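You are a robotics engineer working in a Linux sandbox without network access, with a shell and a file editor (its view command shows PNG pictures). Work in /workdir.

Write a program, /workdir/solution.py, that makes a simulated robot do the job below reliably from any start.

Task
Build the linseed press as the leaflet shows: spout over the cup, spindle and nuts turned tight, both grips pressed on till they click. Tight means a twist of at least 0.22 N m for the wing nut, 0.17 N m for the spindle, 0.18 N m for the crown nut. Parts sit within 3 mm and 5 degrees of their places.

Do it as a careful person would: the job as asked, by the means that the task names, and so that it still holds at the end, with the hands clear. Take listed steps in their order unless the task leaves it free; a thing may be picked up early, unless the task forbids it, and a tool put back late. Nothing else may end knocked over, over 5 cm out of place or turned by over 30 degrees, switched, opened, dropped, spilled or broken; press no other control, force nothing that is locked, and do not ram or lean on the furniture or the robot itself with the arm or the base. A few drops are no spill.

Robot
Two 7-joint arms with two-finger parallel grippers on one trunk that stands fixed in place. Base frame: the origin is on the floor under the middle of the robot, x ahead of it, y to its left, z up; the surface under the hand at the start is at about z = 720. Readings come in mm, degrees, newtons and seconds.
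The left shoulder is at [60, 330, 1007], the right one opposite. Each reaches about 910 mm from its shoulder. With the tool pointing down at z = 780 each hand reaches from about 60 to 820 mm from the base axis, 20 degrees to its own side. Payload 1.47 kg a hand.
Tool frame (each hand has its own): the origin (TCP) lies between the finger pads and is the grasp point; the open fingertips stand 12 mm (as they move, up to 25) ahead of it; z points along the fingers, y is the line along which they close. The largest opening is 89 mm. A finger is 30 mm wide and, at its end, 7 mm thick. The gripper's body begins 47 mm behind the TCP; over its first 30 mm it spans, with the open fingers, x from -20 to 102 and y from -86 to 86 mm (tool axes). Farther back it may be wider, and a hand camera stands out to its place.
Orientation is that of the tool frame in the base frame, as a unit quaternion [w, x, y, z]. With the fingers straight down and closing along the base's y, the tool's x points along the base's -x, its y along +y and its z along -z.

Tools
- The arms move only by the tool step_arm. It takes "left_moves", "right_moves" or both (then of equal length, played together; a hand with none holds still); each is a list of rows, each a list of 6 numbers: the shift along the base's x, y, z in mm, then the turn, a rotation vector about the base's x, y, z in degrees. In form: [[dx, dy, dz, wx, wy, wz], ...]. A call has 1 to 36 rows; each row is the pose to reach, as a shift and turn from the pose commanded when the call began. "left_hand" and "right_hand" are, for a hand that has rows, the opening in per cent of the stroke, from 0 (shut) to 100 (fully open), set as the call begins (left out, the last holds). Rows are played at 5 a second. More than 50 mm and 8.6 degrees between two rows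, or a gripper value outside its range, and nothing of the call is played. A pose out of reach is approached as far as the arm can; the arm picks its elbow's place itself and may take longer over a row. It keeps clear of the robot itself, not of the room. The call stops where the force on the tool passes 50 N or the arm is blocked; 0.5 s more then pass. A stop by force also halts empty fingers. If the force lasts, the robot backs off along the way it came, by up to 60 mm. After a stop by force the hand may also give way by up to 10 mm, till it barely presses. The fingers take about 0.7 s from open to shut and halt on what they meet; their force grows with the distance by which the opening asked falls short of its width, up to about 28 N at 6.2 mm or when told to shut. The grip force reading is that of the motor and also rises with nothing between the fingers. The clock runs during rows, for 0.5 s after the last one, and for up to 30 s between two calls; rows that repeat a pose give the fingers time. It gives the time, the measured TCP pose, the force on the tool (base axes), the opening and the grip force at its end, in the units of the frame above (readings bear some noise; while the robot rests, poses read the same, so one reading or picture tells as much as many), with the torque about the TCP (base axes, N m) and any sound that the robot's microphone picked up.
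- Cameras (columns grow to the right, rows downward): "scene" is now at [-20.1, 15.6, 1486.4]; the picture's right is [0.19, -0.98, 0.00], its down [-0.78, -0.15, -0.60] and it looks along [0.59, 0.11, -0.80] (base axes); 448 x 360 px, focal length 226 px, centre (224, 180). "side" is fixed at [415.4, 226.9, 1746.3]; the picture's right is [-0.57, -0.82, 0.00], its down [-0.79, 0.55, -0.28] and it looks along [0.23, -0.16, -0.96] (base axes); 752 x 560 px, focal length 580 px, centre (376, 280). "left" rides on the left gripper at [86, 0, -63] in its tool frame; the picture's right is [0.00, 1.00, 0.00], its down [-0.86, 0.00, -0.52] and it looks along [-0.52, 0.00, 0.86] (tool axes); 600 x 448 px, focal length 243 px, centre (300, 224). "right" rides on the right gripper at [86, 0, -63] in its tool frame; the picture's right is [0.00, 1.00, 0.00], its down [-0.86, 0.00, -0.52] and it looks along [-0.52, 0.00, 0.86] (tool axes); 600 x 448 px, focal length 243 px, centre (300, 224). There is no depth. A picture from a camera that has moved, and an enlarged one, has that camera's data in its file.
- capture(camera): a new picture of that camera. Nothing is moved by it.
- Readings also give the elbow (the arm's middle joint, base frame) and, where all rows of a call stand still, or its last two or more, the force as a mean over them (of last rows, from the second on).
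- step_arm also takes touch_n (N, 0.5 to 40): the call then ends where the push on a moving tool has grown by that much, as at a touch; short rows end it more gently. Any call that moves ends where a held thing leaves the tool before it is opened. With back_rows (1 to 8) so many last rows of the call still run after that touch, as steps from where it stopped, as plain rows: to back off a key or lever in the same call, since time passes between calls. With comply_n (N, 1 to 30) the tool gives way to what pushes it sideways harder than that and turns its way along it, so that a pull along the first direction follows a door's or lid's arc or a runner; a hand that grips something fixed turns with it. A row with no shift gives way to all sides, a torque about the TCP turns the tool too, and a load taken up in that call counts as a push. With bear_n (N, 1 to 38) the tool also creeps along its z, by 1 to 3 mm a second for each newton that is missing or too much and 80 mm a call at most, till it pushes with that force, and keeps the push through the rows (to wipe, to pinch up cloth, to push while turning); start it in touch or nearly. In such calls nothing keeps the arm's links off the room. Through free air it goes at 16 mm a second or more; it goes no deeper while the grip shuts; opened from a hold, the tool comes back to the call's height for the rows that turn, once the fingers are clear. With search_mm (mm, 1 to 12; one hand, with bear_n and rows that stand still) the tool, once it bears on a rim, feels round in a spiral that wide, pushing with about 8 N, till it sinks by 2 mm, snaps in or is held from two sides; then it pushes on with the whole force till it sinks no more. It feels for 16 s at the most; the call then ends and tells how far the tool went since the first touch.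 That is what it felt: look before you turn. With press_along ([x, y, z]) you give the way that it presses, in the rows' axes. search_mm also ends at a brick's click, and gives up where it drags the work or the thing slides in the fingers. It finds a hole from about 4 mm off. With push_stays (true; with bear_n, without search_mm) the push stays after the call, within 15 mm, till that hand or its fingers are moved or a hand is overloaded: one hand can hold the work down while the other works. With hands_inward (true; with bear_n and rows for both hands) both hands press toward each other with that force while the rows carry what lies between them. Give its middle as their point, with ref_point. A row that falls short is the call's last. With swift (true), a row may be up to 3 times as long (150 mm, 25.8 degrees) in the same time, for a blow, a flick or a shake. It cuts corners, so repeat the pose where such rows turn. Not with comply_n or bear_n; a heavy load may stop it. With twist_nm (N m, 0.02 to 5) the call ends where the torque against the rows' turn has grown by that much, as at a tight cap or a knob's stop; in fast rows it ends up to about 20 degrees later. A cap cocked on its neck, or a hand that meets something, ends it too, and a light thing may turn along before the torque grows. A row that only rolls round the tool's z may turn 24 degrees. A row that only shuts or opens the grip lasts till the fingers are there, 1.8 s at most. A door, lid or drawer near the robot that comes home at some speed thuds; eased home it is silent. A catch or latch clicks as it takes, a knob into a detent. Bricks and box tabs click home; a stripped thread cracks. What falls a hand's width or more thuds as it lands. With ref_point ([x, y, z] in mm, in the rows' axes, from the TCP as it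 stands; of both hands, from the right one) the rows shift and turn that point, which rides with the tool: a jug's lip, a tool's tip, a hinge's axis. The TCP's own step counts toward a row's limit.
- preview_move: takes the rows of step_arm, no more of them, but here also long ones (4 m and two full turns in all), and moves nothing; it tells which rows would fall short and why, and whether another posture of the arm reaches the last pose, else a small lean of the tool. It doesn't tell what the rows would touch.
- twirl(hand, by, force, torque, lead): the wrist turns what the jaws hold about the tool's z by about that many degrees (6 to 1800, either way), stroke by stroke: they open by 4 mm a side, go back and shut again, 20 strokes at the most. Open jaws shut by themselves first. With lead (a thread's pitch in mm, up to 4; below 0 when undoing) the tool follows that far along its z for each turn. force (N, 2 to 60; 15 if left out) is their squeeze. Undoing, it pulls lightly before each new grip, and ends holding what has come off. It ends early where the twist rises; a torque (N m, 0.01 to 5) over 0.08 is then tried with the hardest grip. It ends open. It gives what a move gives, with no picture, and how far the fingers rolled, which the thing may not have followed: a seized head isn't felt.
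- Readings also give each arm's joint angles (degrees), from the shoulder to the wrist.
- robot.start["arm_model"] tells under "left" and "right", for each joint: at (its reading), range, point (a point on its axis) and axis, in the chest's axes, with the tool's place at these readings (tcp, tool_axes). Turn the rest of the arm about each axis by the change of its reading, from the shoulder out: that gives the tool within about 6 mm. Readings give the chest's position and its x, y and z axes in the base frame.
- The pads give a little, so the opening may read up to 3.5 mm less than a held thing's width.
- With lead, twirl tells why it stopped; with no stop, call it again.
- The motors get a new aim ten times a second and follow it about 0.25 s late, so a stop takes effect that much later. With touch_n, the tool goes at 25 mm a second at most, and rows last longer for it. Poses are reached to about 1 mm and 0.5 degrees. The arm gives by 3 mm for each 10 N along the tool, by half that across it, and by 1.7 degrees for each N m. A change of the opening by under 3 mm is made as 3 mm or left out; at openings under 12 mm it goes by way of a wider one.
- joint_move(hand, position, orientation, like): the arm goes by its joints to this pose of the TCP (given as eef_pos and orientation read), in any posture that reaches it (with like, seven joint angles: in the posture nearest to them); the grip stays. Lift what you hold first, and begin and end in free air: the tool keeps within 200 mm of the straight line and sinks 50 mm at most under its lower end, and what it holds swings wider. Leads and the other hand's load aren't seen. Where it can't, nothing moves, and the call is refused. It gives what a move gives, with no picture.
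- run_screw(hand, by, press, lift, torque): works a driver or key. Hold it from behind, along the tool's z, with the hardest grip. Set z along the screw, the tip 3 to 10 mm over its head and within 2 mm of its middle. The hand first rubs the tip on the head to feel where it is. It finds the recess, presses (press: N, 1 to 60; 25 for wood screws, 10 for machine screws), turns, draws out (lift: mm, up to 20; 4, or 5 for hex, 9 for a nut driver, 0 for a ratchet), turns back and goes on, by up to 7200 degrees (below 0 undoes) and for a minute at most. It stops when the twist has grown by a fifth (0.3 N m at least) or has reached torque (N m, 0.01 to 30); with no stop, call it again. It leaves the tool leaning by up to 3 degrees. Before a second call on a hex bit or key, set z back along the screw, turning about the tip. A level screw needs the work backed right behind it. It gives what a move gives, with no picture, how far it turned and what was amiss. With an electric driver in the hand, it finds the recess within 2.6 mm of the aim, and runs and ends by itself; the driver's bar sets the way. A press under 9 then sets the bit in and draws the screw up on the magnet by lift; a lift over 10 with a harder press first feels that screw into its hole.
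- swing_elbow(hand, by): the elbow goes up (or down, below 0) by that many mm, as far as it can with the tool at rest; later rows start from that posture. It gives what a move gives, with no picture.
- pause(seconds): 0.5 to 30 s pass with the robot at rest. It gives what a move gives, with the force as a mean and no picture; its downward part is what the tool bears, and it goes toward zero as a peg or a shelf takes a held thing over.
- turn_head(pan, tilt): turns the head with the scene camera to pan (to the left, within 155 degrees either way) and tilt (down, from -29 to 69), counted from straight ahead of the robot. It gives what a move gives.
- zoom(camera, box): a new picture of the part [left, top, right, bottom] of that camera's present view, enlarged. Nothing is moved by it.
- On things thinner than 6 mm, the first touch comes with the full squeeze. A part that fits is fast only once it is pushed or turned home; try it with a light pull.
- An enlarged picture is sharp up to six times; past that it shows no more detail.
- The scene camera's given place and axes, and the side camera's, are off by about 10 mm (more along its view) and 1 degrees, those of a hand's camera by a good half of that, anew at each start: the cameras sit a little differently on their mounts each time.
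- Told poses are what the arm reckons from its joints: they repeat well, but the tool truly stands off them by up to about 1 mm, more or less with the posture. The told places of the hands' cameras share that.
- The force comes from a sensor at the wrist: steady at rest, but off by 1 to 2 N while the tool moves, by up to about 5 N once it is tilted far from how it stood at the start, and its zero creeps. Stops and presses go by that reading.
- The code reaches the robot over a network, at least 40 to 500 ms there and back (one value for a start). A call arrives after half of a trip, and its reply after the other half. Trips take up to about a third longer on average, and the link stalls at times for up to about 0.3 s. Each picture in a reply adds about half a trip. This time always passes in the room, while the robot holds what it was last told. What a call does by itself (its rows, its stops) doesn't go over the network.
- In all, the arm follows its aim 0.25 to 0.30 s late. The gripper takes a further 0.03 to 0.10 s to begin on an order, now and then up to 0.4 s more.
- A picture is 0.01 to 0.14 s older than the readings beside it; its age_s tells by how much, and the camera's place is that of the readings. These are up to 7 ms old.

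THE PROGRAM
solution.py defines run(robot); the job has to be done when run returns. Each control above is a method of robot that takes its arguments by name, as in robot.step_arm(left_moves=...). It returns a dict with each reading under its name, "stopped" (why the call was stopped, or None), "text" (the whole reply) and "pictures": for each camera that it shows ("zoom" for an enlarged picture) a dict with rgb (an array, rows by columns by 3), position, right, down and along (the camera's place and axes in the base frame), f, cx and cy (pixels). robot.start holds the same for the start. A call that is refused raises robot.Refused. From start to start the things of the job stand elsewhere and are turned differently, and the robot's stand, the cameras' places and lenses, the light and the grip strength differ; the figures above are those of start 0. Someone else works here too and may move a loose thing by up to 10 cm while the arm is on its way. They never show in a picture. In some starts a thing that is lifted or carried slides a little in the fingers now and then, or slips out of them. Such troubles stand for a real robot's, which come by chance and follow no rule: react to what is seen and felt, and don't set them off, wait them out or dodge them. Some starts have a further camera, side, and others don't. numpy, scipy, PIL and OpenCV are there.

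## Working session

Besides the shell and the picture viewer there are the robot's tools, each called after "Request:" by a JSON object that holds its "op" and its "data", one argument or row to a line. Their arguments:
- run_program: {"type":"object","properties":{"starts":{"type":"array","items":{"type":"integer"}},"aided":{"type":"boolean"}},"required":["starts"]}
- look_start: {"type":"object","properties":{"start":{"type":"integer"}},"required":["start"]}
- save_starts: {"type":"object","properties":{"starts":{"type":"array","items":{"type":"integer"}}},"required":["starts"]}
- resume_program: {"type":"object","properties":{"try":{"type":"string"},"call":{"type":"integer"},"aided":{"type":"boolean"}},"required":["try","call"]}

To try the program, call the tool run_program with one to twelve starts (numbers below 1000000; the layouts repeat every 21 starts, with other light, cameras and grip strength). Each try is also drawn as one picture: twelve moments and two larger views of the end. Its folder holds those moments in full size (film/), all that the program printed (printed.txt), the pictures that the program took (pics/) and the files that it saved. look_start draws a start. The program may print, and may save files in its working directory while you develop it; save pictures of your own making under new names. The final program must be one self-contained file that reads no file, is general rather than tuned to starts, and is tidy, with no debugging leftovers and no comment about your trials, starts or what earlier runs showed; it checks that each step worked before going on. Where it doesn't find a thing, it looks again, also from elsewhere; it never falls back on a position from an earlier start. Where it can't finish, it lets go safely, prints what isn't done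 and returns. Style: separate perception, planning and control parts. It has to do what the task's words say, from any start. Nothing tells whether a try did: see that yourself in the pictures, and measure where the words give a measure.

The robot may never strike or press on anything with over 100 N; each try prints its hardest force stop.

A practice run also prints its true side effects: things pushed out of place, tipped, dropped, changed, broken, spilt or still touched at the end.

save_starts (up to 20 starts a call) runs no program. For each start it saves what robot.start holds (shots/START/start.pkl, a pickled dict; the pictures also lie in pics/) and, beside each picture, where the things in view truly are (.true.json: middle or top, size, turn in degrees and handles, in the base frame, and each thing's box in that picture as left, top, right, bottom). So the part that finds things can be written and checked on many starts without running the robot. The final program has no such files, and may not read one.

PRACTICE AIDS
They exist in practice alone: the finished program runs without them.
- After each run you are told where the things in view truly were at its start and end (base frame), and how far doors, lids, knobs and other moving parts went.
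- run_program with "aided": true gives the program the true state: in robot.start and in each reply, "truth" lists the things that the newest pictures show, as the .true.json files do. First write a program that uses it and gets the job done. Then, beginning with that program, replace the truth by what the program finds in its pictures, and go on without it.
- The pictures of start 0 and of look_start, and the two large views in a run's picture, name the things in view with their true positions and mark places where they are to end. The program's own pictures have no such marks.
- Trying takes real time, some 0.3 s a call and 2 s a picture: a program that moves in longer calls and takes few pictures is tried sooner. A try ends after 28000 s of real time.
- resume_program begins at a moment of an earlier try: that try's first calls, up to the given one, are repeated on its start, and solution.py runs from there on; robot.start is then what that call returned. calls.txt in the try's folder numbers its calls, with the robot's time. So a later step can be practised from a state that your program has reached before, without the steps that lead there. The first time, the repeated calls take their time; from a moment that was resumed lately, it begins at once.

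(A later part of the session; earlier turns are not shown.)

```bash
cd /workdir && cat src/e_eyes.py src/i_scene.py; cat dev/pics.py
```

```text
# =============================================================================
# Perception: the hand cameras, and the map of what stands on the table
# =============================================================================

MAP_LOW, MAP_HIGH = np.array([120.0, -840.0]), np.array([1200.0, 840.0])
FINE, COARSE = 1.5, 6.0  # mm, the cells of the height maps
FRONT_EDGE = 246.0  # nearer the robot than this there is at most the table's rim
TALLEST = 330.0  # mm over the table, taken for what no picture shows the top of


class Eye:
    """The camera on one hand."""

    def __init__(self, robot, arm):
        self.robot, self.arm = robot, arm
        self.mount = CAMERA_MOUNT
        self.lens = View(robot.start["pictures"][arm.side], CAMERA_MOUNT)

    def enlarged(self, box):
        return self.robot.zoom(camera=self.arm.side, box=[int(v) for v in box])["pictures"]["zoom"]

    def box_round(self, points):
        """The box in the whole picture that shows these points of the tool frame best."""
        pixels = np.clip(self.lens.project(points, self.mount), 0, self.lens.size)
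        size = self.lens.size * np.clip((np.ptp(pixels, axis=0) / self.lens.size).max(), 1 / 6, 1)
        low = np.clip((pixels.min(0) + pixels.max(0) - size) / 2, 0, self.lens.size - size)
        return [*low, *(low + size)]

    def share_in_view(self, points):
        self.lens.camera = self.arm.pose @ self.mount
        return self.lens.shows(points).mean()

    def view(self, picture, blockers):
        tool = self.arm.pose
        return View(picture, tool @ self.mount, [(finger_shape(self.arm.width), tool), *blockers])

    def whole(self, blockers=()):
        return self.view(self.robot.capture(camera=self.arm.side)["pictures"][self.arm.side], blockers)

    def wide(self, blockers=()):
        """A sharp view of the part of the picture that lies ahead of the fingers."""
        tiles = [[self.enlarged((u, v, u + 200, v + 149)) for u in (100, 300)] for v in (10, 159)]
        return self.view(stitched(tiles), blockers)

    def close_up(self, points, margin, blockers=()):
        """An enlarged view of some points and of all within the margin round them."""
        local = apply(inverse(self.arm.pose), points)
        around = np.vstack([local + margin * way for axis in self.mount[:3, :2].T for way in (axis, -axis)])
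        return self.view(self.enlarged(self.box_round(around)), blockers)

    def calibrate(self):
        """Finds how the camera sits on the hand from pictures of the fingers. Tells how well they fit."""
        slack = (4, 4, 4, 1, 1, 1)
        self.mount = CAMERA_MOUNT
        self.arm.open_to(11)
        shots = [(View(self.enlarged((170, 215, 430, 409)), CAMERA_MOUNT), finger_shape(self.arm.width))]
        depths = [frame(depth * CAMERA_MOUNT[:3, 2]) for depth in range(-9, 10, 3)]
        rough = locate([shots[0][0]], shots[0][1], depths, 18, slack, CAMERA_MOUNT, keep=4).pose
        self.mount = inverse(rough) @ CAMERA_MOUNT
        for width, sides in ((11, (0,)), (49, (-1, 1)), (STROKE, (-1, 1))):
            self.arm.open_to(width)
            for side in sides:
                ends = itertools.product((-22, 22), side * width / 2 + np.array([-22, 22]), fingertip(width) + np.array([-34, 8]))
                shots.append((View(self.enlarged(self.box_round(list(ends))), CAMERA_MOUNT), finger_shape(self.arm.width)))

        def hand(values):
            return moved(turned_about(rough, np.zeros(3), values[3:]), values[:3])

        values, score, _ = adjust(lambda values: [(view, CAMERA_MOUNT, shape, hand(values)) for view, shape in shots],
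                                  slack, (10, 7, 5, 3, 2, 1.5, 1))
        self.mount = inverse(hand(values)) @ CAMERA_MOUNT
        return score


def unknown_heights(views, things):
    """A coarse height map of whatever hides the table in all views and is none of the things."""
    free = []
    for view in views:
        labels = colours(view)
        count, patches, facts, _ = cv2.connectedComponentsWithStats((labels == COLOURS.index("table")).astype(np.uint8))
        seen = (patches > 0) & (facts[patches, cv2.CC_STAT_AREA] > 0.004 * labels.size)
        free.append(seen.astype(np.uint8))
        for thing in things:
            pixels = cv2.findNonZero(silhouette(view, thing.kind.shape, thing.pose, 4).astype(np.uint8))
            if pixels is not None:
                cv2.fillConvexPoly(free[-1], cv2.convexHull(pixels), 1)

    def carved(height):
        return np.any([from_above(view, seen, TABLE + height, MAP_LOW + COARSE / 2, MAP_HIGH + COARSE / 2, COARSE) == 1
                       for view, seen in zip(views, free)], axis=0)

    solid = cv2.morphologyEx((~carved(0)).astype(np.uint8), cv2.MORPH_OPEN, np.ones((2, 2))) > 0
    solid[:int((FRONT_EDGE - MAP_LOW[0]) / COARSE)] = False
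    heights = np.full(solid.shape, TABLE, np.float32)
    for height in np.arange(10, TALLEST + 1, 10):
        heights[solid] = TABLE + height
        solid &= ~carved(height)
    return heights


class Terrain:
    """How high things stand over each spot of the table."""

    def __init__(self, unknown, clouds):
        ratio = round(COARSE / FINE)
        self.fine = np.repeat(np.repeat(unknown, ratio, 0), ratio, 1)
        for points in clouds:
            np.maximum.at(self.fine, self.cells(points, FINE), points[:, 2].astype(np.float32))
        self.coarse = self.fine.reshape(len(unknown), ratio, -1, ratio).max(axis=(1, 3))
        self.padded = {}

    @staticmethod
    def cells(points, cell):
        last = np.round((MAP_HIGH - MAP_LOW) / cell).astype(int) - 1
        return tuple(np.clip(((points[..., k] - MAP_LOW[k]) / cell).astype(int), 0, last[k]) for k in (0, 1))

    def room(self, points, margin):
        """How far each point could sink before a ball of that radius round it meets something."""
        cell, heights = (FINE, self.fine) if margin < 9 else (COARSE, self.coarse)
        if margin not in self.padded:
            discs = [(2 * round(margin * across / cell) + 1, margin * up) for across, up in ((1, 0.5), (0.8, 0.85), (0.45, 1))]
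            self.padded[margin] = np.max([cv2.dilate(heights, cv2.getStructuringElement(cv2.MORPH_ELLIPSE, (size, size))) + up
                                          for size, up in discs], axis=0)
        return points[..., 2] - self.padded[margin][self.cells(points, cell)]

    def clear(self, poses, points, margin):
        """For each pose, whether all these points of its frame keep the margin."""
        poses = np.asarray(poses, np.float32)
        answers = [self.room(points @ some[:, :3, :3].transpose(0, 2, 1) + some[:, None, :3, 3], margin).min(1) > 0
                   for some in np.split(poses, range(400, len(poses), 400))]
        return np.concatenate(answers)


# =============================================================================
# Perception: what is known of the table, kept up to date
# =============================================================================

BENCH_LOW, BENCH_HIGH = np.array([200.0, -620.0]), np.array([1020.0, 620.0])


class Scene:
    """The base with the parts built onto it, the things that lie about, and the unknown rest.

    lost lists the parts that have to be sought.
    """

    def __init__(self):
        self.base = None
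        self.built = []
        self.loose = []
        self.lost = []
        self.unknown = np.full(np.round((MAP_HIGH - MAP_LOW) / COARSE).astype(int), TABLE, np.float32)

    @property
    def things(self):
        return [self.base] * bool(self.base) + self.built + self.loose

    def terrain(self, *without):
        """The heights of all things; a lost part counts both where it last was and where it last rested."""
        ghosts = [apply(pose, thing.kind.shape.surface) for thing in self.lost for pose in (thing.pose, thing.rested)]
        return Terrain(self.unknown, ghosts + [thing.points for thing in self.things if thing not in without])

    def blockers(self, *without):
        return [(thing.kind.shape, thing.pose) for thing in self.things if thing not in without]

    def missing(self):
        """How many things of each kind are not accounted for."""
        counts = {kind: kind.count - sum(thing.kind is kind for thing in self.things) for kind in KINDS}
        return {kind: count for kind, count in counts.items() if count > 0}

    def add(self, thing):
        """Notes a loose thing, in the place of the unknown lump that it may have been."""
        self.loose.append(thing)
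        points = thing.points
        ground = np.zeros(self.unknown.shape, np.uint8)
        ground[Terrain.cells(points, COARSE)] = 1
        self.unknown[(cv2.dilate(ground, np.ones((7, 7))) > 0) & (self.unknown < points[:, 2].max() + 40)] = TABLE

    def lose(self, thing):
        for things in (self.loose, self.built):
            if thing in things:
                things.remove(thing)
        self.lost.append(thing)

    def move_base(self, pose):
        before = self.base.pose
        self.base.rest_at(pose)
        for thing in self.built:
            thing.rest_at(self.base.pose @ inverse(before) @ thing.pose)

    def is_cluttered(self, spot):
        return self.unknown[Terrain.cells(spot, COARSE)] > TABLE

    def score_in(self, views, thing):
        """How well the best of the views bears a thing out, or None if none of them has it in sight."""
        scores = []
        for view in views:
            if view.shows(apply(thing.pose, thing.kind.shape.corners)).all():
                piece = view.around(thing.points[::20], 25)
                piece.blockers = view.blockers[:1] + self.blockers(thing)
                if piece.hidden(thing.points[::40]).mean() < 0.4:
                    scores.append(refine([piece], thing.kind.shape, thing.pose, (2, 2, 1, 0, 0, 0)).score)
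        return max(scores, default=None)

    def take_stock(self, views, except_for=None):
        """Forgets the things that are gone from their places, and adds the missing ones that the views show."""
        self.loose = [thing for thing in self.loose if (self.score_in(views, thing) or 1) > 0.42]
        wanted = {kind: count for kind, count in self.missing().items() if kind is not except_for}
        candidates = []
        for view in views:
            view.blockers[1:] = self.blockers()
            candidates += sight(view, colours(view), list(wanted), BENCH_LOW, BENCH_HIGH)
        for thing in choose(candidates, wanted, self.things):
            if thing.kind is BASE:
                self.base = thing
            else:
                self.add(thing)
            if thing.kind is RACK:
                pillars = [Thing(PILLAR, thing.pose @ shift(x, 0, RACK_TOP)) for x in (-RACK_PEG_X, RACK_PEG_X)]
                pillars.sort(key=lambda pillar: -(self.score_in(views, pillar) or 0))
                self.loose += pillars[:self.missing().get(PILLAR, 0)]

    def hints(self, views, kind, near):
        """The spots at which the views show something like a part of this kind, likeliest first."""
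        found = []
        for view in views:
            view.blockers[1:] = self.blockers()
            found += [(4 * (0.75 - thing.score), np.append(thing.middle[:2], TABLE))
                      for thing in sight(view, colours(view), [kind], BENCH_LOW, BENCH_HIGH, tumbled=True) if thing.score > 0.4]
            found += [(cost, spot) for cost, spot in strays(view, kind, self.things)
                      if np.all(np.clip(spot[:2], BENCH_LOW, BENCH_HIGH) == spot[:2])]
        spots = []
        for _, spot in sorted(found, key=lambda entry: entry[0] + 2 * self.is_cluttered(entry[1]) + norm((entry[1] - near)[:2]) / 250):
            if all(norm(spot - other) > 20 for other in spots):
                spots.append(spot)
        return spots

    def look_at(self, eye, thing):
        """A close look for a loose thing about where it was. Tells whether it is there."""
        kind, tipped = thing.kind, 10 < lean(thing.pose) < 170
        view = eye.close_up(thing.points[::20], 16, self.blockers(thing))
        turns = (0, -10, 10) if kind.period or tipped else (0,)
        fit = follow(view, kind.shape, thing.pose, 12, on_table_slack(kind, thing.pose), turns)
        if tipped or kind is PILLAR:
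            fit = refine([view], kind.shape, fit.pose, (2, 2, 1.5, 4, 4, 4 * bool(kind.period)), fit.pose)
        there = fit.score * colour_share(view, kind, fit.pose) ** 0.5 > (0.42 if thing.studied or kind.soft else 0.56)
        if there:
            thing.rest_at(fit.pose)
        return there

    def look_at_press(self, eye, blockers):
        """Follows the base if it is well in sight and has clearly shifted. False if it is not about where it was."""
        points = self.base.points[::200]
        if eye.share_in_view(points) < 0.6:
            return True
        view = eye.close_up(points, 15, self.blockers(self.base) + blockers)
        fit = refine([view], BASE.shape, self.base.pose, (3, 3, 0.7, 0, 0, 1.5))
        if fit.score < 0.6:
            fit = follow(view, BASE.shape, self.base.pose, 20, (3, 3, 0.7, 0, 0, 2), range(-9, 10, 3))
        length, angle = distance(fit.pose, self.base.pose)
        if fit.points > 250 and fit.score > 0.62 and (length > 4.5 or angle > 2.5):
            self.move_base(fit.pose)
        return fit.points <= 250 or fit.sure
exec(open('/workdir/dev/ck.py').read())
import json
from PIL import Image
def allpics(run):
    calls = [int(l.split()[0]) for l in open(f'/workdir/runs/{run}/calls.txt') if l.split()[-1] in ('zoom', 'capture')]
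    fs = sorted((f for f in glob.glob(f'/workdir/runs/{run}/pics/*.json') if not os.path.basename(f).startswith('000') and 'true' not in f), key=lambda p: int(os.path.basename(p).split('_')[0]))
    return dict(zip(calls, fs))
def loadpic(f):
    j = json.load(open(f)); j['rgb'] = np.array(Image.open(f[:-5] + '.png').convert('RGB')); return j
def camof(j): return frame(j['position'], np.column_stack([j['right'], j['down'], j['along']]))
def mount0(d, side):
    s = d['start']; t0 = frame(s[side + '_eef_pos'], Rotation.from_quat(np.roll(s[side + '_orientation'], -1)).as_matrix())
    return inverse(t0) @ camof(s['pictures'][side])
def viewof(j, d, side, width=STROKE):
    tool = camof(j) @ inverse(mount0(d, side)); u, _, vt = np.linalg.svd(tool[:3, :3]); tool[:3, :3] = u @ vt
    return View(j, tool @ d['mounts'][side], [(finger_shape(width), tool)])
def survey_views(run):
    ps = allpics(run); d = pickle.load(open(f'/workdir/runs/{run}/ck_46.pkl', 'rb')); ks = sorted(ps); sharp, whole = [], []
    for i, k in enumerate(ks):
        if k <= 46 and 'zoom' not in ps[k]:
            side = 'left' if 'left' in ps[k] else 'right'; t = [loadpic(ps[q]) for q in ks[i - 4:i]]
            sharp.append(viewof(stitched([t[:2], t[2:]]), d, side)); whole.append(viewof(loadpic(ps[k]), d, side))
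    return sharp, whole, d
PAL = np.array([(120,60,0),(200,200,200),(0,160,0),(0,220,255),(40,90,170),(255,0,255),(255,255,255),(0,0,0)], np.uint8)
def show(views, f='/tmp/m.png', w=370):
    rows = [np.hstack([cv2.resize(im, (w, int(w*.746)), interpolation=cv2.INTER_AREA) for im in ims]) for vs in views for ims in ([v.rgb[..., ::-1] for v in vs], [PAL[colours(v)] for v in vs])]
    cv2.imwrite(f, np.vstack(rows))
```

```bash
cd /workdir && cat src/k_hands.py
```

```text
# =============================================================================
# Control: looking, taking, carrying and setting down
# =============================================================================

SURVEY_SHIFTS = ((0, 0), (-50, 70), (-25, -45))


def station(x, y, z=TABLE + 450):
    """The tool pose from which the camera at that point looks down on the table, clear of the fingers."""
    axes = turn(z=180) @ DOWN @ turn(y=18)
    return frame(np.array([x, y, z]) - apply(axes, CAMERA_MOUNT[:3, 3]), axes)


def way_out(tool):
    """The steepest way up that keeps to the plane of the pads."""
    return unit(Z - tool[2, 1] * tool[:3, 1])


class Load:
    """A part between the fingers of an arm, and the plan for it."""

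    def __init__(self, arm, thing, plan, in_hand):
        self.arm, self.thing, self.in_hand = arm, thing, in_hand
        self.grasp, self.target, self.opening = plan.grasp, plan.target, plan.release_opening
        self.tries = 0

    @property
    def pose(self):
        return self.arm.pose @ self.in_hand

    @property
    def blocker(self):
        return self.thing.kind.shape, self.pose

    def tool_for(self, pose, period):
        """The tool pose that gives the part this pose, with as little turning as the period allows."""
        now = self.arm.aim @ self.in_hand
        if period:
            pose = min(alike(period, pose), key=lambda other: distance(other, now)[1])
        else:
            pose = frame(pose[:3, 3], rotation(swing(now[:3, 2], pose[:3, 2])) @ now[:3, :3])
        return pose @ inverse(self.in_hand)

    def aim_at(self, site, terrain):
        """Plans anew for the part as it is held now. Tells whether it can go to the site so."""
        self.grasp = Grasp(inverse(self.in_hand), self.grasp.width)
        (cost,), (self.target,), (self.opening,) = site.rate(self.arm.chain, [self.grasp], terrain, np.array([99.0]))
        return np.isfinite(cost)


class Hands:
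    """Both arms at work on the scene. One of them works at a time."""

    def __init__(self, robot):
        self.link = Link(robot)
        self.arms = {side: Arm(self.link, side) for side in ("left", "right")}
        self.chains = {side: arm.chain for side, arm in self.arms.items()}
        self.arm = self.arms["left"]
        self.scene = Scene()
        self.load = None
        self.surveys = 0

    def watch(self, stopped):
        """Raises where a move has lost its load, or should have been free and was stopped."""
        load = self.load
        if load and (load.arm.width < load.grasp.width - 6 or "left the tool" in self.link.readings["text"]):
            load.thing.pose, self.load = load.pose, None
            self.scene.lose(load.thing)
            raise Trouble(f"the {load.thing.kind.name} slipped out of the fingers")
        if stopped:
            raise Trouble(stopped)

    def router(self, arm, opening=None):
        load = apply(self.load.in_hand, self.load.thing.kind.shape.surface[::5]) if self.load else np.zeros((0, 3))
        return Router(arm.chain, self.scene.terrain(), arm.width if self.load or not opening else opening, load)

    def come_over(self, arm, goal):
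        """Goes to where the way on to the goal is straight."""
        router = self.router(arm)
        ends = router.route(arm.aim, goal)
        if ends:
            (first, _), (last, angles) = ends
            if distance(arm.aim, first)[0] > 3:
                self.watch(arm.move(first))
            return self.watch(arm.swing(last, angles))
        first, last = router.top_of(arm.aim), router.top_of(goal)
        postures = router.detour(first, last)
        if postures is None:
            raise Trouble("there is no free way")
        self.watch(arm.move(first))
        for pose, angles in zip([*arm.chain.forward(postures)[0][:-1], last], postures):
            self.watch(arm.swing(pose, angles))

    def travel(self, arm, goal, openings=()):
        """Goes to a pose. There the fingers get the first of the openings that they have ample room for, or the last."""
        terrain = self.scene.terrain()
        suited = [opening for opening in openings if hand_clear(goal[None], (opening,), terrain, 1)[0]] + list(openings[-1:])
        if suited and suited[0] < arm.width - 3:
            self.watch(arm.move(self.router(arm).top_of(arm.aim)))
            arm.open_to(suited[0])
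        self.come_over(arm, goal)
        self.watch(arm.move(goal, 25, settle=2))
        if suited and suited[0] > arm.width + 3:
            arm.open_to(suited[0])

    def park(self, arm):
        rest = station(400, 480 * np.sign(arm.chain.shoulder[1]))
        if distance(arm.aim, rest)[0] > 30:
            self.come_over(arm, rest)

    def use(self, side):
        """The arm of that side, with the other one out of its way."""
        for arm in self.arms.values():
            if arm.side != side:
                self.park(arm)
        self.arm = self.arms[side]
        return self.arm

    def back_off(self):
        """Gets the working hand clear after a trouble: with its load if that comes along, else open."""
        arm, load = self.arm, self.load
        if load:
            points = apply(load.pose, load.thing.kind.shape.surface[::10])
            stopped = arm.rise(max(HOVER - self.scene.terrain().room(points, 1.5).min(), 0), 5, touch_n=15)
            self.watch(None)
            if not stopped or norm(arm.force) < 8:
                return
            load.thing.pose, self.load = load.pose, None
            self.scene.lose(load.thing)
        arm.open_to(min(arm.width + 14, STROKE))
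        arm.rise(35, 10)

    def survey(self, first=False):
        """Looks the whole table over, each time from a little elsewhere. Gives sharp views of it."""
        sharp, whole, (ahead, aside) = [], [], SURVEY_SHIFTS[self.surveys % len(SURVEY_SHIFTS)]
        self.surveys += 1
        for arm in self.arms.values():
            if first:
                arm.rise(max(TABLE + 360 - arm.pose[2, 3], 0))
            else:
                self.park(arm)
                arm.open_to(STROKE)
        for x in (750, 440):
            for arm in self.arms.values():
                self.watch(arm.swing_to(station(x + ahead, (240 + aside) * np.sign(arm.chain.shoulder[1]))))
                if first and x == 750 and arm.eye.calibrate() < 0.55 and self.surveys < 3:
                    raise Trouble("the fingers are not clearly seen")
                sharp.append(arm.eye.wide())
                if first:
                    whole.append(arm.eye.whole())
        if first:
            self.scene.take_stock(sharp)
            self.scene.unknown = unknown_heights(whole, self.scene.things)
        return sharp

    def look_from(self, spot, ranges, other_than=None, subject=None):
        """Brings a camera to where it sees a spot freely, from another side than a view did. Gives that eye."""
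        poses, ways = viewpoints(spot, ranges)
        cameras = poses[:, :3, 3] + poses[:, :3, :3] @ CAMERA_MOUNT[:3, 3]
        costs = 0.04 * np.degrees(np.arccos(np.clip(-ways[:, 2], -1, 1))) + 0.008 * np.linalg.norm(cameras - spot, axis=1)
        if other_than:
            costs += 0.3 * np.maximum(40 - np.degrees(np.arccos(np.clip(ways @ unit(spot - other_than.eye), -1, 1))), 0)
        options = []
        for arm in [self.load.arm] if self.load else self.arms.values():
            totals = costs + self.router(arm, STROKE).rate(poses) + 0.003 * np.linalg.norm(poses[:, :3, 3] - arm.aim[:3, 3], axis=1)
            options += [(totals[k], k, arm.side) for k in np.argsort(totals)[:40] if np.isfinite(totals[k])]
        if not options:
            raise Trouble("no camera gets a view of that spot")
        patch = spot + [(0, 0, 8), (12, 0, 8), (-12, 0, 8), (0, 12, 8), (0, -12, 8)]
        near = [(shape, inverse(pose)) for shape, pose in self.scene.blockers(subject) if norm((pose[:3, 3] - spot)[:2]) < 200]

        def cost(option):
            hidden = [shape.hides(apply(back, patch), apply(back, cameras[option[1]])) for shape, back in near]
            return option[0] + 6 * np.any([np.zeros(len(patch)), *hidden], axis=0).mean()

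        _, k, side = min(options, key=cost)
        arm = self.use(side)
        self.travel(arm, poses[k], () if self.load else (STROKE,))
        return arm.eye

    def two_views(self, spot, radius, subject=None):
        """Close views of all within the radius of a spot, from two sides."""
        views = []
        for _ in range(2):
            eye = self.look_from(spot, (170 + radius, 250 + radius), views[0] if views else None, subject)
            views.append(eye.close_up(spot[None], radius, self.scene.blockers(subject)))
        return views

    def examine(self, kind, spot, guesses=(), subject=None):
        """The part of that kind that lies in whatever way on the surface at a spot, or None."""
        views = self.two_views(spot + 8 * Z, kind.shape.radius + 25, subject)
        fit = identify(views, kind, spot, guesses)
        return fit and Thing(kind, fit.pose, fit.score, studied=True)

    def search(self, kind, near):
        """Seeks a part: round a spot, then all over the table. Gives it, unless taking stock has found it."""
        scene, count, tried, doubtful = self.scene, self.scene.missing().get(kind, 0), [], []
        for look in (lambda: [self.look_from(np.append(near[:2], TABLE), (380, 440)).wide()], self.survey):
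            views = look()
            scene.take_stock(views, except_for=kind)
            if scene.missing().get(kind, 0) < max(count, 1):
                return None
            fresh = [spot for spot in scene.hints(views, kind, near) if all(norm(spot - other) > 15 for other in tried)]
            for spot in fresh[:3]:
                tried.append(spot)
                thing = self.examine(kind, spot)
                if thing and thing.convincing:
                    return thing
                if thing and not scene.is_cluttered(thing.middle):
                    doubtful.append(thing)
        if not doubtful:
            raise Trouble(f"the {kind.name} is nowhere to be seen")
        return max(doubtful, key=lambda thing: thing.score)

    def seek(self, lost):
        """Looks for a lost part where it last rested, if it left the hand near there, and then elsewhere."""
        points = apply(lost.rested, lost.kind.shape.surface)
        spot = np.append(apply(lost.rested, lost.kind.shape.middle)[:2], points[:, 2].min())
        if norm((lost.middle - spot)[:2]) < 40:
            thing = self.examine(lost.kind, spot, [lost.rested])
            if thing and thing.convincing:
                return thing
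        return self.search(lost.kind, lost.middle)

    def find_press(self):
        """Seeks the base round where it was."""
        scene, base = self.scene, self.scene.base
        eye = self.look_from(base.pose[:3, 3] + 20 * Z, (420, 480), subject=base)
        held = [self.load.blocker] if self.load else []
        poses = [turned_about(base.pose, base.middle, angle * Z) for angle in range(-48, 49, 4)]
        fit = locate([eye.whole(held)], BASE.shape, poses, 130, (4, 4, 0.7, 0, 0, 3), keep=6)
        if fit.evidence > 10:
            scene.move_base(fit.pose)
        if not scene.look_at_press(eye, held):
            raise Trouble("the base is nowhere to be seen")

    def plan(self, thing, target):
        terrain = self.scene.terrain(thing)
        return plan_transfer(thing.kind, picking_site(thing, terrain), target, terrain, self.chains)

    def staging_plan(self, thing, without=(), righting=False):
        """A way to lay a part where it is easier to take, were some other things not there."""
        terrain = self.scene.terrain(thing, *without)
        site = staging_site(thing, terrain, righting)
        return plan_transfer(thing.kind, picking_site(thing, terrain), site, terrain, self.chains)

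    def grip(self, arm, goal, plan, kind):
        """Comes down over a part, in the plane of the pads, and shuts the fingers on it."""
        self.watch(arm.move(moved(goal, 40 * way_out(goal)), 15, opening=plan.pick_opening))
        if arm.move(goal, 5, settle=1, touch_n=5) and arm.pose[2, 3] > goal[2, 3] + 1.5:
            raise Trouble(f"the fingers met something beside the {kind.name}")
        held = arm.pinch(plan.grasp.width) if kind.soft else arm.shut_on(plan.grasp.width)
        if not held:
            raise Trouble(f"the {kind.name} is not properly between the fingers")

    def take(self, thing, plan):
        """Looks at the thing from over it, grips it as planned and lifts it."""
        scene, grasp, before = self.scene, plan.grasp, thing.pose
        arm, rise = self.use(plan.side), picking_site(thing, scene.terrain(thing)).rise
        self.travel(arm, shift(z=rise) @ plan.source @ grasp.pose, (STROKE, plan.pick_opening))
        if not scene.look_at(arm.eye, thing):
            scene.lose(thing)
            raise Trouble(f"the {thing.kind.name} is not where it was")
        if max(distance(before, thing.pose)) > 9:
            raise Trouble(f"the {thing.kind.name} has moved")
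        source = thing.pose @ inverse(before) @ plan.source
        try:
            self.grip(arm, source @ grasp.pose, plan, thing.kind)
        except Trouble:
            scene.lose(thing)
            raise
        scene.loose.remove(thing)
        in_hand = inverse(arm.pose) @ source
        self.load = Load(arm, thing, plan, moved(in_hand, (inverse(grasp.pose) - in_hand)[1, 3] * Y))
        self.watch(arm.rise(rise, 10))

    def carry_over(self, pose):
        """Carries the load, low over the table as far as may be, to where it can come straight down to a pose."""
        arm, goal = self.arm, pose @ inverse(self.load.in_hand)
        foot = self.router(arm).foot(arm.aim, goal)
        if foot is not None:
            self.come_over(arm, foot)
        self.come_over(arm, goal)

    def look_in_hand(self):
        """Follows the load as it slides in the fingers."""
        load, arm = self.load, self.arm
        view = arm.eye.close_up(apply(load.pose, load.thing.kind.shape.surface[::20]), 8, self.scene.blockers())
        fit = sight_in_hand(view, load.thing.kind, arm.pose, load.in_hand)
        if fit.sure or (fit.score > 0.46 and fit.points > 250):
            load.in_hand = inverse(arm.pose) @ fit.pose

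    def let_go(self, rise):
        load, self.load = self.load, None
        self.arm.open_to(load.opening)
        self.arm.move(moved(self.arm.aim, rise * way_out(self.arm.aim)), 15, settle=1)

    def set_down(self):
        """Sets the load on the table as planned."""
        load, arm = self.load, self.arm
        thing, pose = load.thing, load.target
        self.travel(arm, shift(z=25) @ pose @ inverse(load.in_hand))
        self.look_in_hand()
        goal = load.tool_for(pose, thing.kind.period)
        self.watch(arm.move(shift(z=10) @ goal, 10))
        arm.move(shift(z=-3) @ goal, 1.5, touch_n=3)
        self.watch(None)
        self.let_go(45)
        tips_upright = lean(pose) < 60
        thing.rest_at(frame((*pose[:2, 3], TABLE), rotation(swing(pose[:3, 2], Z)) @ pose[:3, :3]) if tips_upright else pose)
        thing.studied, thing.shifts = False, thing.shifts + 1
        self.scene.add(thing)

    def put_aside(self):
        """Frees the hand of its load: onto a bare spot, or else back to where it lay."""
        load, terrain = self.load, self.scene.terrain()
        if not load.aim_at(staging_site(load.thing, terrain), terrain):
            load.target, load.opening = load.thing.rested, load.grasp.opening(RELEASE_GAPS[-1])
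        self.set_down()

    def move_aside(self, thing, righting=False):
        """Lays a part where it is easier to take. Tells whether there is a way to."""
        plan = self.staging_plan(thing, righting=righting)
        if plan:
            self.take(thing, plan)
            self.set_down()
        return bool(plan)

    def haul(self, thing, plan):
        """Draws a thing over the table as planned. Where it ends has to be seen anew."""
        scene, arm, middle = self.scene, self.use(plan.side), thing.middle
        rise = max(40, thing.points[:, 2].max() - plan.pose[2, 3] + 35)
        self.travel(arm, shift(z=rise) @ plan.pose, (plan.opening,))
        if thing is not scene.base and not scene.look_at(arm.eye, thing):
            return
        goal = moved(plan.pose, (thing.middle - middle) * (1, 1, 0))
        arm.move(shift(z=8) @ goal, 5, touch_n=5)
        arm.move(shift(z=0 if plan.opening else -7) @ goal, 1.5, settle=1, touch_n=5)
        if arm.pose[2, 3] < goal[2, 3] + 4:
            if plan.opening:
                arm.open_to(0)
                arm.move(moved(arm.aim, plan.way + Z), 5, settle=1)
                arm.open_to(min(arm.width + 14, plan.opening))
            else:
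                arm.play(np.outer(np.clip(np.arange(-2, 23) / 22, 0, 1), [*plan.way, 0, 0, 0]), bear_n=8, press_along=[0, 0, -1])
            thing.rest_at(moved(thing.pose, (arm.pose - goal)[:3, 3] * (1, 1, 0)))
        arm.rise(rise, 10)

    def draw_near(self, thing):
        """Drags or rakes a part that no hand can lift as it lies. Tells whether there is a way to."""
        plan = drag(thing, self.scene.terrain, self.chains) or rake(thing, self.scene.terrain, self.chains)
        if plan:
            self.haul(thing, plan)
            self.scene.lose(thing)
            found = self.seek(thing)
            self.scene.lost.remove(thing)
            if found:
                self.scene.add(found)
        return bool(plan)
```

```bash
cd /workdir && cat src/l_fitter.py src/m_job.py
```

```text
# =============================================================================
# Control: fitting a part to the press
# =============================================================================

FIRMEST_PUSH = 45.0  # N


class Fitter:
    """Puts parts in, screws or presses them home, and checks that they sit."""

    def __init__(self, hands):
        self.hands, self.scene = hands, hands.scene
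        self.presses = collections.Counter()

    def read_turn(self, step):
        """Finds how the guide of this step stands turned."""
        carrier, shape = step.carrier(self.scene), step.turned
        views = self.hands.two_views(apply(carrier.pose, shape.middle), shape.radius + 8, carrier)
        rough = [fit for view in views
                 for fit in sweep(view, shape, [carrier.pose @ turn(z=angle) for angle in range(0, 180, 4)], 2.5, keep=4)]
        fit = max((refine_in_all(views, shape, fit.pose, (1, 1, 1, 0, 0, 5)) for fit in rough), key=lambda fit: fit.score)
        carrier.rest_at(frame(carrier.pose[:3, 3], fit.pose))

    def line_up(self, step):
        """Looks at the held part and its guide. Gives the pose that the part is to have."""
        hands, scene, load = self.hands, self.scene, self.hands.load
        hands.look_in_hand()
        length, angle = distance(load.in_hand, inverse(load.grasp.pose))
        if length > 5 or angle > 8:
            raise Trouble(f"the {step.kind.name} has slid in the fingers")
        guide = step.guide_pose(scene)
        view = hands.arm.eye.close_up(apply(guide, step.guide.surface[::20]), 5,
                                      scene.blockers(step.carrier(scene)) + [load.blocker])
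        turning = {BASE.shape: 1.5, RODS: 0.6, BAR.shape: 1.5}.get(step.guide, 0)
        fit = follow(view, step.guide, guide, 5, (1.5, 1.5, 0.4, 0, 0, turning))
        if fit.sure and step.guide is BASE.shape:
            scene.move_base(fit.pose)
        if fit.sure:
            return fit.pose @ step.seat
        if fit.points > 60 and fit.score < 0.45 and not load.tries:
            hands.find_press()
            raise Trouble(f"the place for the {step.kind.name} is not clearly seen")
        return guide @ step.seat

    def lower(self, step, seat):
        """Lowers the held part into its seat, feeling for the way in. Tells whether it has got there."""
        hands, arm, load = self.hands, self.hands.arm, self.hands.load
        goal = load.tool_for(seat, step.period)
        floor = step.short if step.drops else -4

        def left():
            return load.pose[2, 3] - seat[2, 3] - step.short

        def sink_to(level, stride):
            stopped = arm.move(shift(z=level) @ goal, stride, touch_n=4)
            hands.watch(None)
            return stopped

        hands.watch(arm.move(shift(z=step.entry + 5) @ goal, 5, settle=2))
        stopped = sink_to(max(step.entry - 8, floor), 1.5)
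        if not stopped and step.entry - 8 > step.short + 12:
            stopped = sink_to(step.short + 6, 5)
        if not stopped and step.entry - 8 > floor:
            stopped = sink_to(floor, 1.5)
        before = np.inf
        while stopped and 2.5 < left() < before - 20:
            before = left()
            arm.play(np.zeros((2, 6)), bear_n=6 if step.kind.soft else 8, search_mm=3, press_along=[0, 0, -1])
            hands.watch(None)
        most = np.clip(step.entry - step.short - 1.2, 3, 5)
        if not -6 < left() < most:
            hands.look_in_hand()
        return -6 < left() < most

    def centre(self, seat):
        """Nudges the cage, by the part that is held in it, towards the middle of the base. Gives the seat then."""
        arm = self.hands.arm
        way = (self.scene.base.pose - seat)[:3, 3] * (1, 1, 0)
        way *= min(1, 1.5 / max(norm(way), 0.1))
        arm.move(moved(arm.aim, way), 0.5, settle=1, touch_n=4)
        return moved(seat, way)

    def insert(self, step):
        """Brings the load onto its guide. A part with a thread stays in the fingers if they can turn it so."""
        hands, scene, arm, load = self.hands, self.scene, self.hands.arm, self.hands.load
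        hover, before = shift(z=step.entry + HOVER) @ load.target, scene.base.pose
        hands.carry_over(hover)
        if not scene.look_at_press(arm.eye, [load.blocker]):
            hands.find_press()
            raise Trouble("the base has moved")
        hands.watch(arm.move(scene.base.pose @ inverse(before) @ hover @ inverse(load.in_hand), 25, settle=2))
        seat = self.line_up(step)
        clicks, there = hands.link.clicks, self.lower(step, seat)
        clicked = step.snaps and hands.link.clicks > clicks
        if not (clicked or there):
            raise Trouble(f"the {step.kind.name} does not go into its place")
        if step.kind in (RING, PISTON) and not step.drops:
            seat = self.centre(seat)
        thing, held = load.thing, load.grasp.pose
        level = step.seat_pose(scene)[2, 3] + (0 if step.drops or clicked else step.short)
        thing.rest_at(frame((*seat[:2, 3], level), turn(z=yaw(load.pose if step.thread else seat))))
        if step.thread and lean(held) > 176 and norm(held[:2, 3]) < 1.5 and load.grasp.width == step.kind.holds[0].width:
            hands.load = None
        else:
            hands.let_go(40)
        scene.built.append(thing)
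        return clicked or not (step.thread or step.snaps)

    def reach_for(self, thing, poses, opening, costs=0.0):
        """Brings the fingers, so far open, over a part of the press and looks. Gives the best of the tool poses."""
        hands, scene, top = self.hands, self.scene, thing.kind.shape.high[2] * Z
        costs = {side: costs + 2 * (arm is not hands.arm) for side, arm in hands.arms.items()}
        found = best_reach(poses, costs, opening, scene.terrain(thing), hands.chains, ((0, 0, 35),))
        if not found:
            raise Trouble(f"no hand can get over the {thing.kind.name}")
        arm, goal = hands.use(found[0]), poses[found[1]]
        hands.travel(arm, shift(z=35) @ goal, (opening,))
        view = arm.eye.close_up(thing.points[::20], 10, scene.blockers(thing))
        fit = follow(view, thing.kind.shape, thing.pose, 6, (2, 2, 1.5, 1.5, 1.5, 5 * bool(thing.kind.period)))
        return moved(goal, apply(fit.pose, top) - apply(thing.pose, top)) if fit.sure else goal

    def new_grip(self, thread, centre):
        """Opens the fingers, turns them back round the part, and shuts them upright with the TCP at centre."""
        hands, arm = self.hands, self.hands.arm
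        arm.open_to(thread.opening)
        hands.watch(arm.roll(-thread.stroke if thread.stroke == 180 else arm.roll_left - thread.stroke))
        arm.aim = arm.pose
        hands.watch(arm.move(frame(centre, rotation(swing(arm.aim[:3, 2], -Z)) @ arm.aim[:3, :3]), settle=1))
        arm.open_to(0)

    def tighten(self, thread):
        """Turns on in small steps while the twist rises. Tells the twist that two readings bore out."""
        arm, twists = self.hands.arm, [0.0]
        while len(twists) < 22 and min(twists[-2:]) < thread.aim and (len(twists) < 8 or max(twists) > 0.14):
            self.hands.watch(arm.roll(3))
            twists.append(arm.twist)
        return sorted(twists)[-2]

    def screw(self, step):
        """Turns the part down its thread, stroke by stroke, until it is tight."""
        hands, thing, thread, hold = self.hands, self.scene.built[-1], step.thread, step.kind.holds[0]
        if not -4.5 < hands.arm.width - hold.width < 2:
            poses = fingertips_at(apply(thing.pose, (hold.span[0] + 1.5) * Z), hold.width, yaw(thing.pose) + np.array(hold.turns))
            goal = self.reach_for(thing, poses, thread.opening)
            hands.arm.move(goal, 5, settle=1, touch_n=5)
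            hands.arm.open_to(0)
        arm, travel = hands.arm, thing.pose[2, 3] - step.seat_pose(self.scene)[2, 3]
        top, turned, twist = arm.pose[2, 3], 0.0, 0.0
        while twist < 1.25 * thread.enough and turned * thread.pitch < 360 * (travel + 4):
            if not -4.5 < arm.width - hold.width < 6:
                raise Trouble(f"the {step.kind.name} is not properly between the fingers")
            stroke, before = max(arm.roll_left, 10), arm.roll_left
            sink = np.clip(arm.aim[2, 3] - top + travel, 0, thread.pitch * stroke / 360)
            stopped = arm.roll(stroke, stride=14, twist_nm=0.2, **(dict(sink=sink) if turned else dict(bear_n=3)))
            turned += max(before - arm.roll_left, 20)
            centre = np.append(arm.pose[:2, 3], top - min(turned * thread.pitch / 360, travel))
            if stopped and arm.roll_left < 70:
                self.new_grip(thread, centre)
            if stopped:
                twist = max(twist, self.tighten(thread))
            if twist < 1.25 * thread.enough and arm.roll_left < 110:
                self.new_grip(thread, centre)
        if twist < 1.1 * thread.enough:
            raise Trouble(f"the {step.kind.name} does not come tight")
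        thing.rest_at(frame(step.seat_pose(self.scene)[:3, 3], turn(z=yaw(arm.pose))))
        arm.open_to(thread.opening + 10)
        arm.rise(40, settle=1)

    def press(self, step):
        """Presses the part down its pin with the shut fingertips until it clicks."""
        hands, thing = self.hands, self.scene.built[-1]
        leans, angles = (0, 15, -15, 30), range(0, 360, 30)
        poses = fingertips_at(apply(thing.pose, thing.kind.shape.high[2] * Z), 0, angles, leans)
        goal = self.reach_for(thing, poses, 0, 0.2 * np.abs(np.repeat(leans, len(angles))))
        arm, clicks = hands.arm, hands.link.clicks
        hands.watch(arm.move(shift(z=8) @ goal, 10))
        unloaded = arm.force
        arm.move(shift(z=-8) @ goal, 1.5, touch_n=4)
        while hands.link.clicks == clicks and arm.pose[2, 3] > goal[2, 3] - 9:
            push = arm.force - unloaded
            if push[2] > FIRMEST_PUSH or arm.move(moved(arm.aim, (*0.4 * push[:2], -2.5)), settle=1):
                break
        arm.move(shift(z=35) @ goal, 10)
        arm.open_to(50)
        self.presses[step] += 1
        if hands.link.clicks == clicks and self.presses[step] < 3:
            raise Trouble(f"the {step.kind.name} has not clicked")
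        if hands.link.clicks == clicks:
            print(f"No click was heard from a {step.kind.name}.")
        thing.rest_at(step.seat_pose(self.scene))

    def check(self, step):
        """Makes sure that the part sits in its place, with a look from the hand and more looks if need be."""
        hands, scene, thing, kind = self.hands, self.scene, self.scene.built[-1], step.kind
        view = hands.arm.eye.close_up(thing.points[::20], 10, scene.blockers(thing))
        turns = range(-30, 31, 10) if step.thread and kind.period else (0,)
        fit = follow(view, kind.shape, thing.pose, 5, (2, 2, 2, 1.5, 1.5, 4 * bool(kind.period)), turns)
        height = step.height_of(fit.pose, scene)
        if fit.sure and height is not None and abs(height - 1.5) < 4:
            return
        guesses = [thing.pose, fit.pose, shift(z=step.short or 4) @ thing.pose]
        seen = hands.examine(kind, thing.pose[:3, 3], guesses, subject=thing)
        height = seen and step.height_of(seen.pose, scene)
        if not ((fit.score > 0.35 and not seen) or (height is not None and abs(height - 1.5) < 4)):
            raise Trouble(f"the {kind.name} does not sit in its place")


# =============================================================================
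# Control: the job
# =============================================================================

ATTEMPTS = 9  # for each step
HAULS = 7


class Job:
    """Goes through the leaflet step by step, and looks and tries again after any trouble."""

    def __init__(self, robot):
        self.hands = Hands(robot)
        self.scene = self.hands.scene
        self.fitter = Fitter(self.hands)
        self.shifts_left = collections.Counter({kind: 4 for kind in KINDS})
        self.hauls = collections.Counter()
        self.done = 0

    def persist(self, action, *arguments):
        for attempt in range(ATTEMPTS):
            try:
                if attempt:
                    self.hands.back_off()
                return action(*arguments)
            except Trouble:
                if attempt == ATTEMPTS - 1:
                    raise

    def find_lost(self, step):
        """Seeks what has slipped or is gone. The part for this step may be on its guide."""
        hands, scene = self.hands, self.scene
        while scene.lost and not hands.load:
            lost, seat, thing = scene.lost[0], step.seat_pose(scene), None
            kind = lost.kind
            if kind is step.kind and norm((lost.middle - seat[:3, 3])[:2]) < 25:
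                guesses = [shift(z=height) @ seat @ turn(z=angle) for height in {0, step.short / 2, step.short}
                           for angle in range(0, kind.period if step.thread and kind.period else 1, 15)]
                thing = hands.examine(kind, seat[:3, 3], guesses)
            thing = thing or hands.seek(lost)
            scene.lost.pop(0)
            height = thing and step.height_of(thing.pose, scene)
            if kind is step.kind and height is not None and -4 < height < (0 if step.drops else step.short) + 5.5:
                thing.rest_at(frame(seat[:3, 3] + max(height - 1, 0) * Z * bool(step.thread or step.snaps),
                                    turn(z=yaw(thing.pose if step.thread else seat))))
                scene.built.append(thing)
            elif thing:
                scene.add(thing)

    def free(self, things):
        """Does something to make one of these parts easier to take. Tells whether there was anything to do."""
        hands, scene = self.hands, self.scene
        tipped = [thing for thing in things if thing.shifts and lean(thing.pose) > thing.kind.staged[0] + 15]
        things = [thing for thing in things if thing.shifts < 4]
        if any(hands.move_aside(thing, righting=True) for thing in tipped) or any(map(hands.move_aside, things)):
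            return True
        for thing in things:
            others = sorted((other for other in scene.loose if other is not thing and other.kind.holds),
                            key=lambda other: norm(other.middle - thing.middle) - other.kind.shape.radius)
            if hands.staging_plan(thing, others):
                needless = []
                for other in reversed(others[:6]):
                    rest = [some for some in others if some is not other and some not in needless]
                    needless += [other] * bool(hands.staging_plan(thing, rest))
                if any(hands.move_aside(other) for other in others[:6] if other not in needless):
                    return True
        self.hauls[self.done] += 1
        return self.hauls[self.done] <= HAULS and any(map(hands.draw_near, things))

    def fetch(self, step):
        """Gets a part for this step into a hand, with a grasp that suits its seat."""
        hands, scene = self.hands, self.scene
        for turn_number in range(5):
            things = [thing for thing in scene.loose if thing.kind is step.kind]
            if not things and not scene.lost:
                scene.lost.append(Thing(step.kind, scene.base.pose @ shift(0, 100)))
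            if scene.lost:
                raise Trouble(f"the {step.kind.name} has to be sought")
            plans = [(hands.plan(thing, step.site(scene)), thing) for thing in things]
            plan, thing = min(((plan, thing) for plan, thing in plans if plan), key=lambda entry: entry[0].cost, default=(None, None))
            easy = plan and (turn_number or plan.cost < 23 + 0.05 * lean(thing.pose))
            if easy or (plan and not hands.move_aside(thing)):
                return hands.take(thing, plan)
            if not plan and not self.free(things):
                break
        raise Trouble(f"there is no way to take the {step.kind.name}")

    def attempt(self, step):
        hands, scene, fitter = self.hands, self.scene, self.fitter
        load, home = hands.load, False
        if load:
            load.tries += 1
            if load.thing.kind is not step.kind or load.tries > 2 or not load.aim_at(step.site(scene), scene.terrain()):
                hands.put_aside()
        self.find_lost(step)
        if len(scene.built) == self.done:
            if not hands.load:
                self.make_room()
                if step.turned:
                    fitter.read_turn(step)
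                self.fetch(step)
            home = fitter.insert(step)
        try:
            if step.thread:
                fitter.screw(step)
            elif step.snaps and not home:
                fitter.press(step)
            fitter.check(step)
        except Trouble:
            scene.lose(scene.built[-1])
            raise

    def do(self, step):
        self.persist(self.attempt, step)
        self.done += 1

    def prepare(self):
        self.hands.survey(first=True)
        if not self.scene.base:
            raise Trouble("the base is nowhere to be seen")

    def draw_base_near(self):
        """Draws the base a little nearer if a rod stands out of reach, past no loose part."""
        hands, scene = self.hands, self.scene
        if hands.load:
            hands.put_aside()
        self.find_lost(STEPS[0])
        plan = base_haul(scene, hands.chains)
        if plan:
            swept = Terrain(scene.unknown, [scene.base.points + share * plan.way for share in (0.5, 1)])
            for thing in [thing for thing in scene.loose if swept.room(thing.points[::10] + 14 * Z, 12).min() < 0]:
                if thing.kind.holds:
                    hands.move_aside(thing)
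            hands.haul(scene.base, plan)
            hands.find_press()

    def make_room(self):
        """Moves the parts that the press would hem in, as far as they can be got at by now."""
        things = hemmed_in(self.scene, self.hands.chains, [kind for kind in KINDS if self.shifts_left[kind] > 0])
        self.shifts_left = collections.Counter({thing.kind: self.shifts_left[thing.kind] for thing in things})
        for thing in things:
            self.shifts_left[thing.kind] -= self.hands.move_aside(thing) or self.hands.draw_near(thing)

    def look_over(self):
        """Looks at the finished press from two sides, and names the parts that are in sight but not in their places."""
        scene = self.scene
        views = self.hands.two_views(scene.base.pose[:3, 3] + 120 * Z, 170, scene.base)
        amiss = [thing.kind.name for thing in scene.built if (scene.score_in(views, thing) or 1) < 0.35]
        print("Not seen in place at the end: " + ", ".join(amiss) if amiss else "The press is built.")

    def clear_off(self):
        """Lets go safely of anything held and takes both hands away."""
        hands = self.hands
        if hands.load:
            hands.put_aside()
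        hands.park(hands.arm)
        for arm in hands.arms.values():
            hands.park(arm)

    def run(self):
        try:
            if not self.scene.base:
                self.persist(self.prepare)
            if not self.done:
                self.persist(self.draw_base_near)
            for step in STEPS[self.done:]:
                self.do(step)
            self.persist(self.look_over)
        except Trouble as trouble:
            left = ", ".join(step.kind.name for step in STEPS[self.done:])
            print(f"Stopped because {trouble}. Not fitted: {left or 'nothing'}.")
            with contextlib.suppress(Trouble):
                self.hands.back_off()
        try:
            self.persist(self.clear_off)
        except Trouble as trouble:
            print(f"The hands could not be taken away because {trouble}.")


def run(robot):
    Job(robot).run()
```

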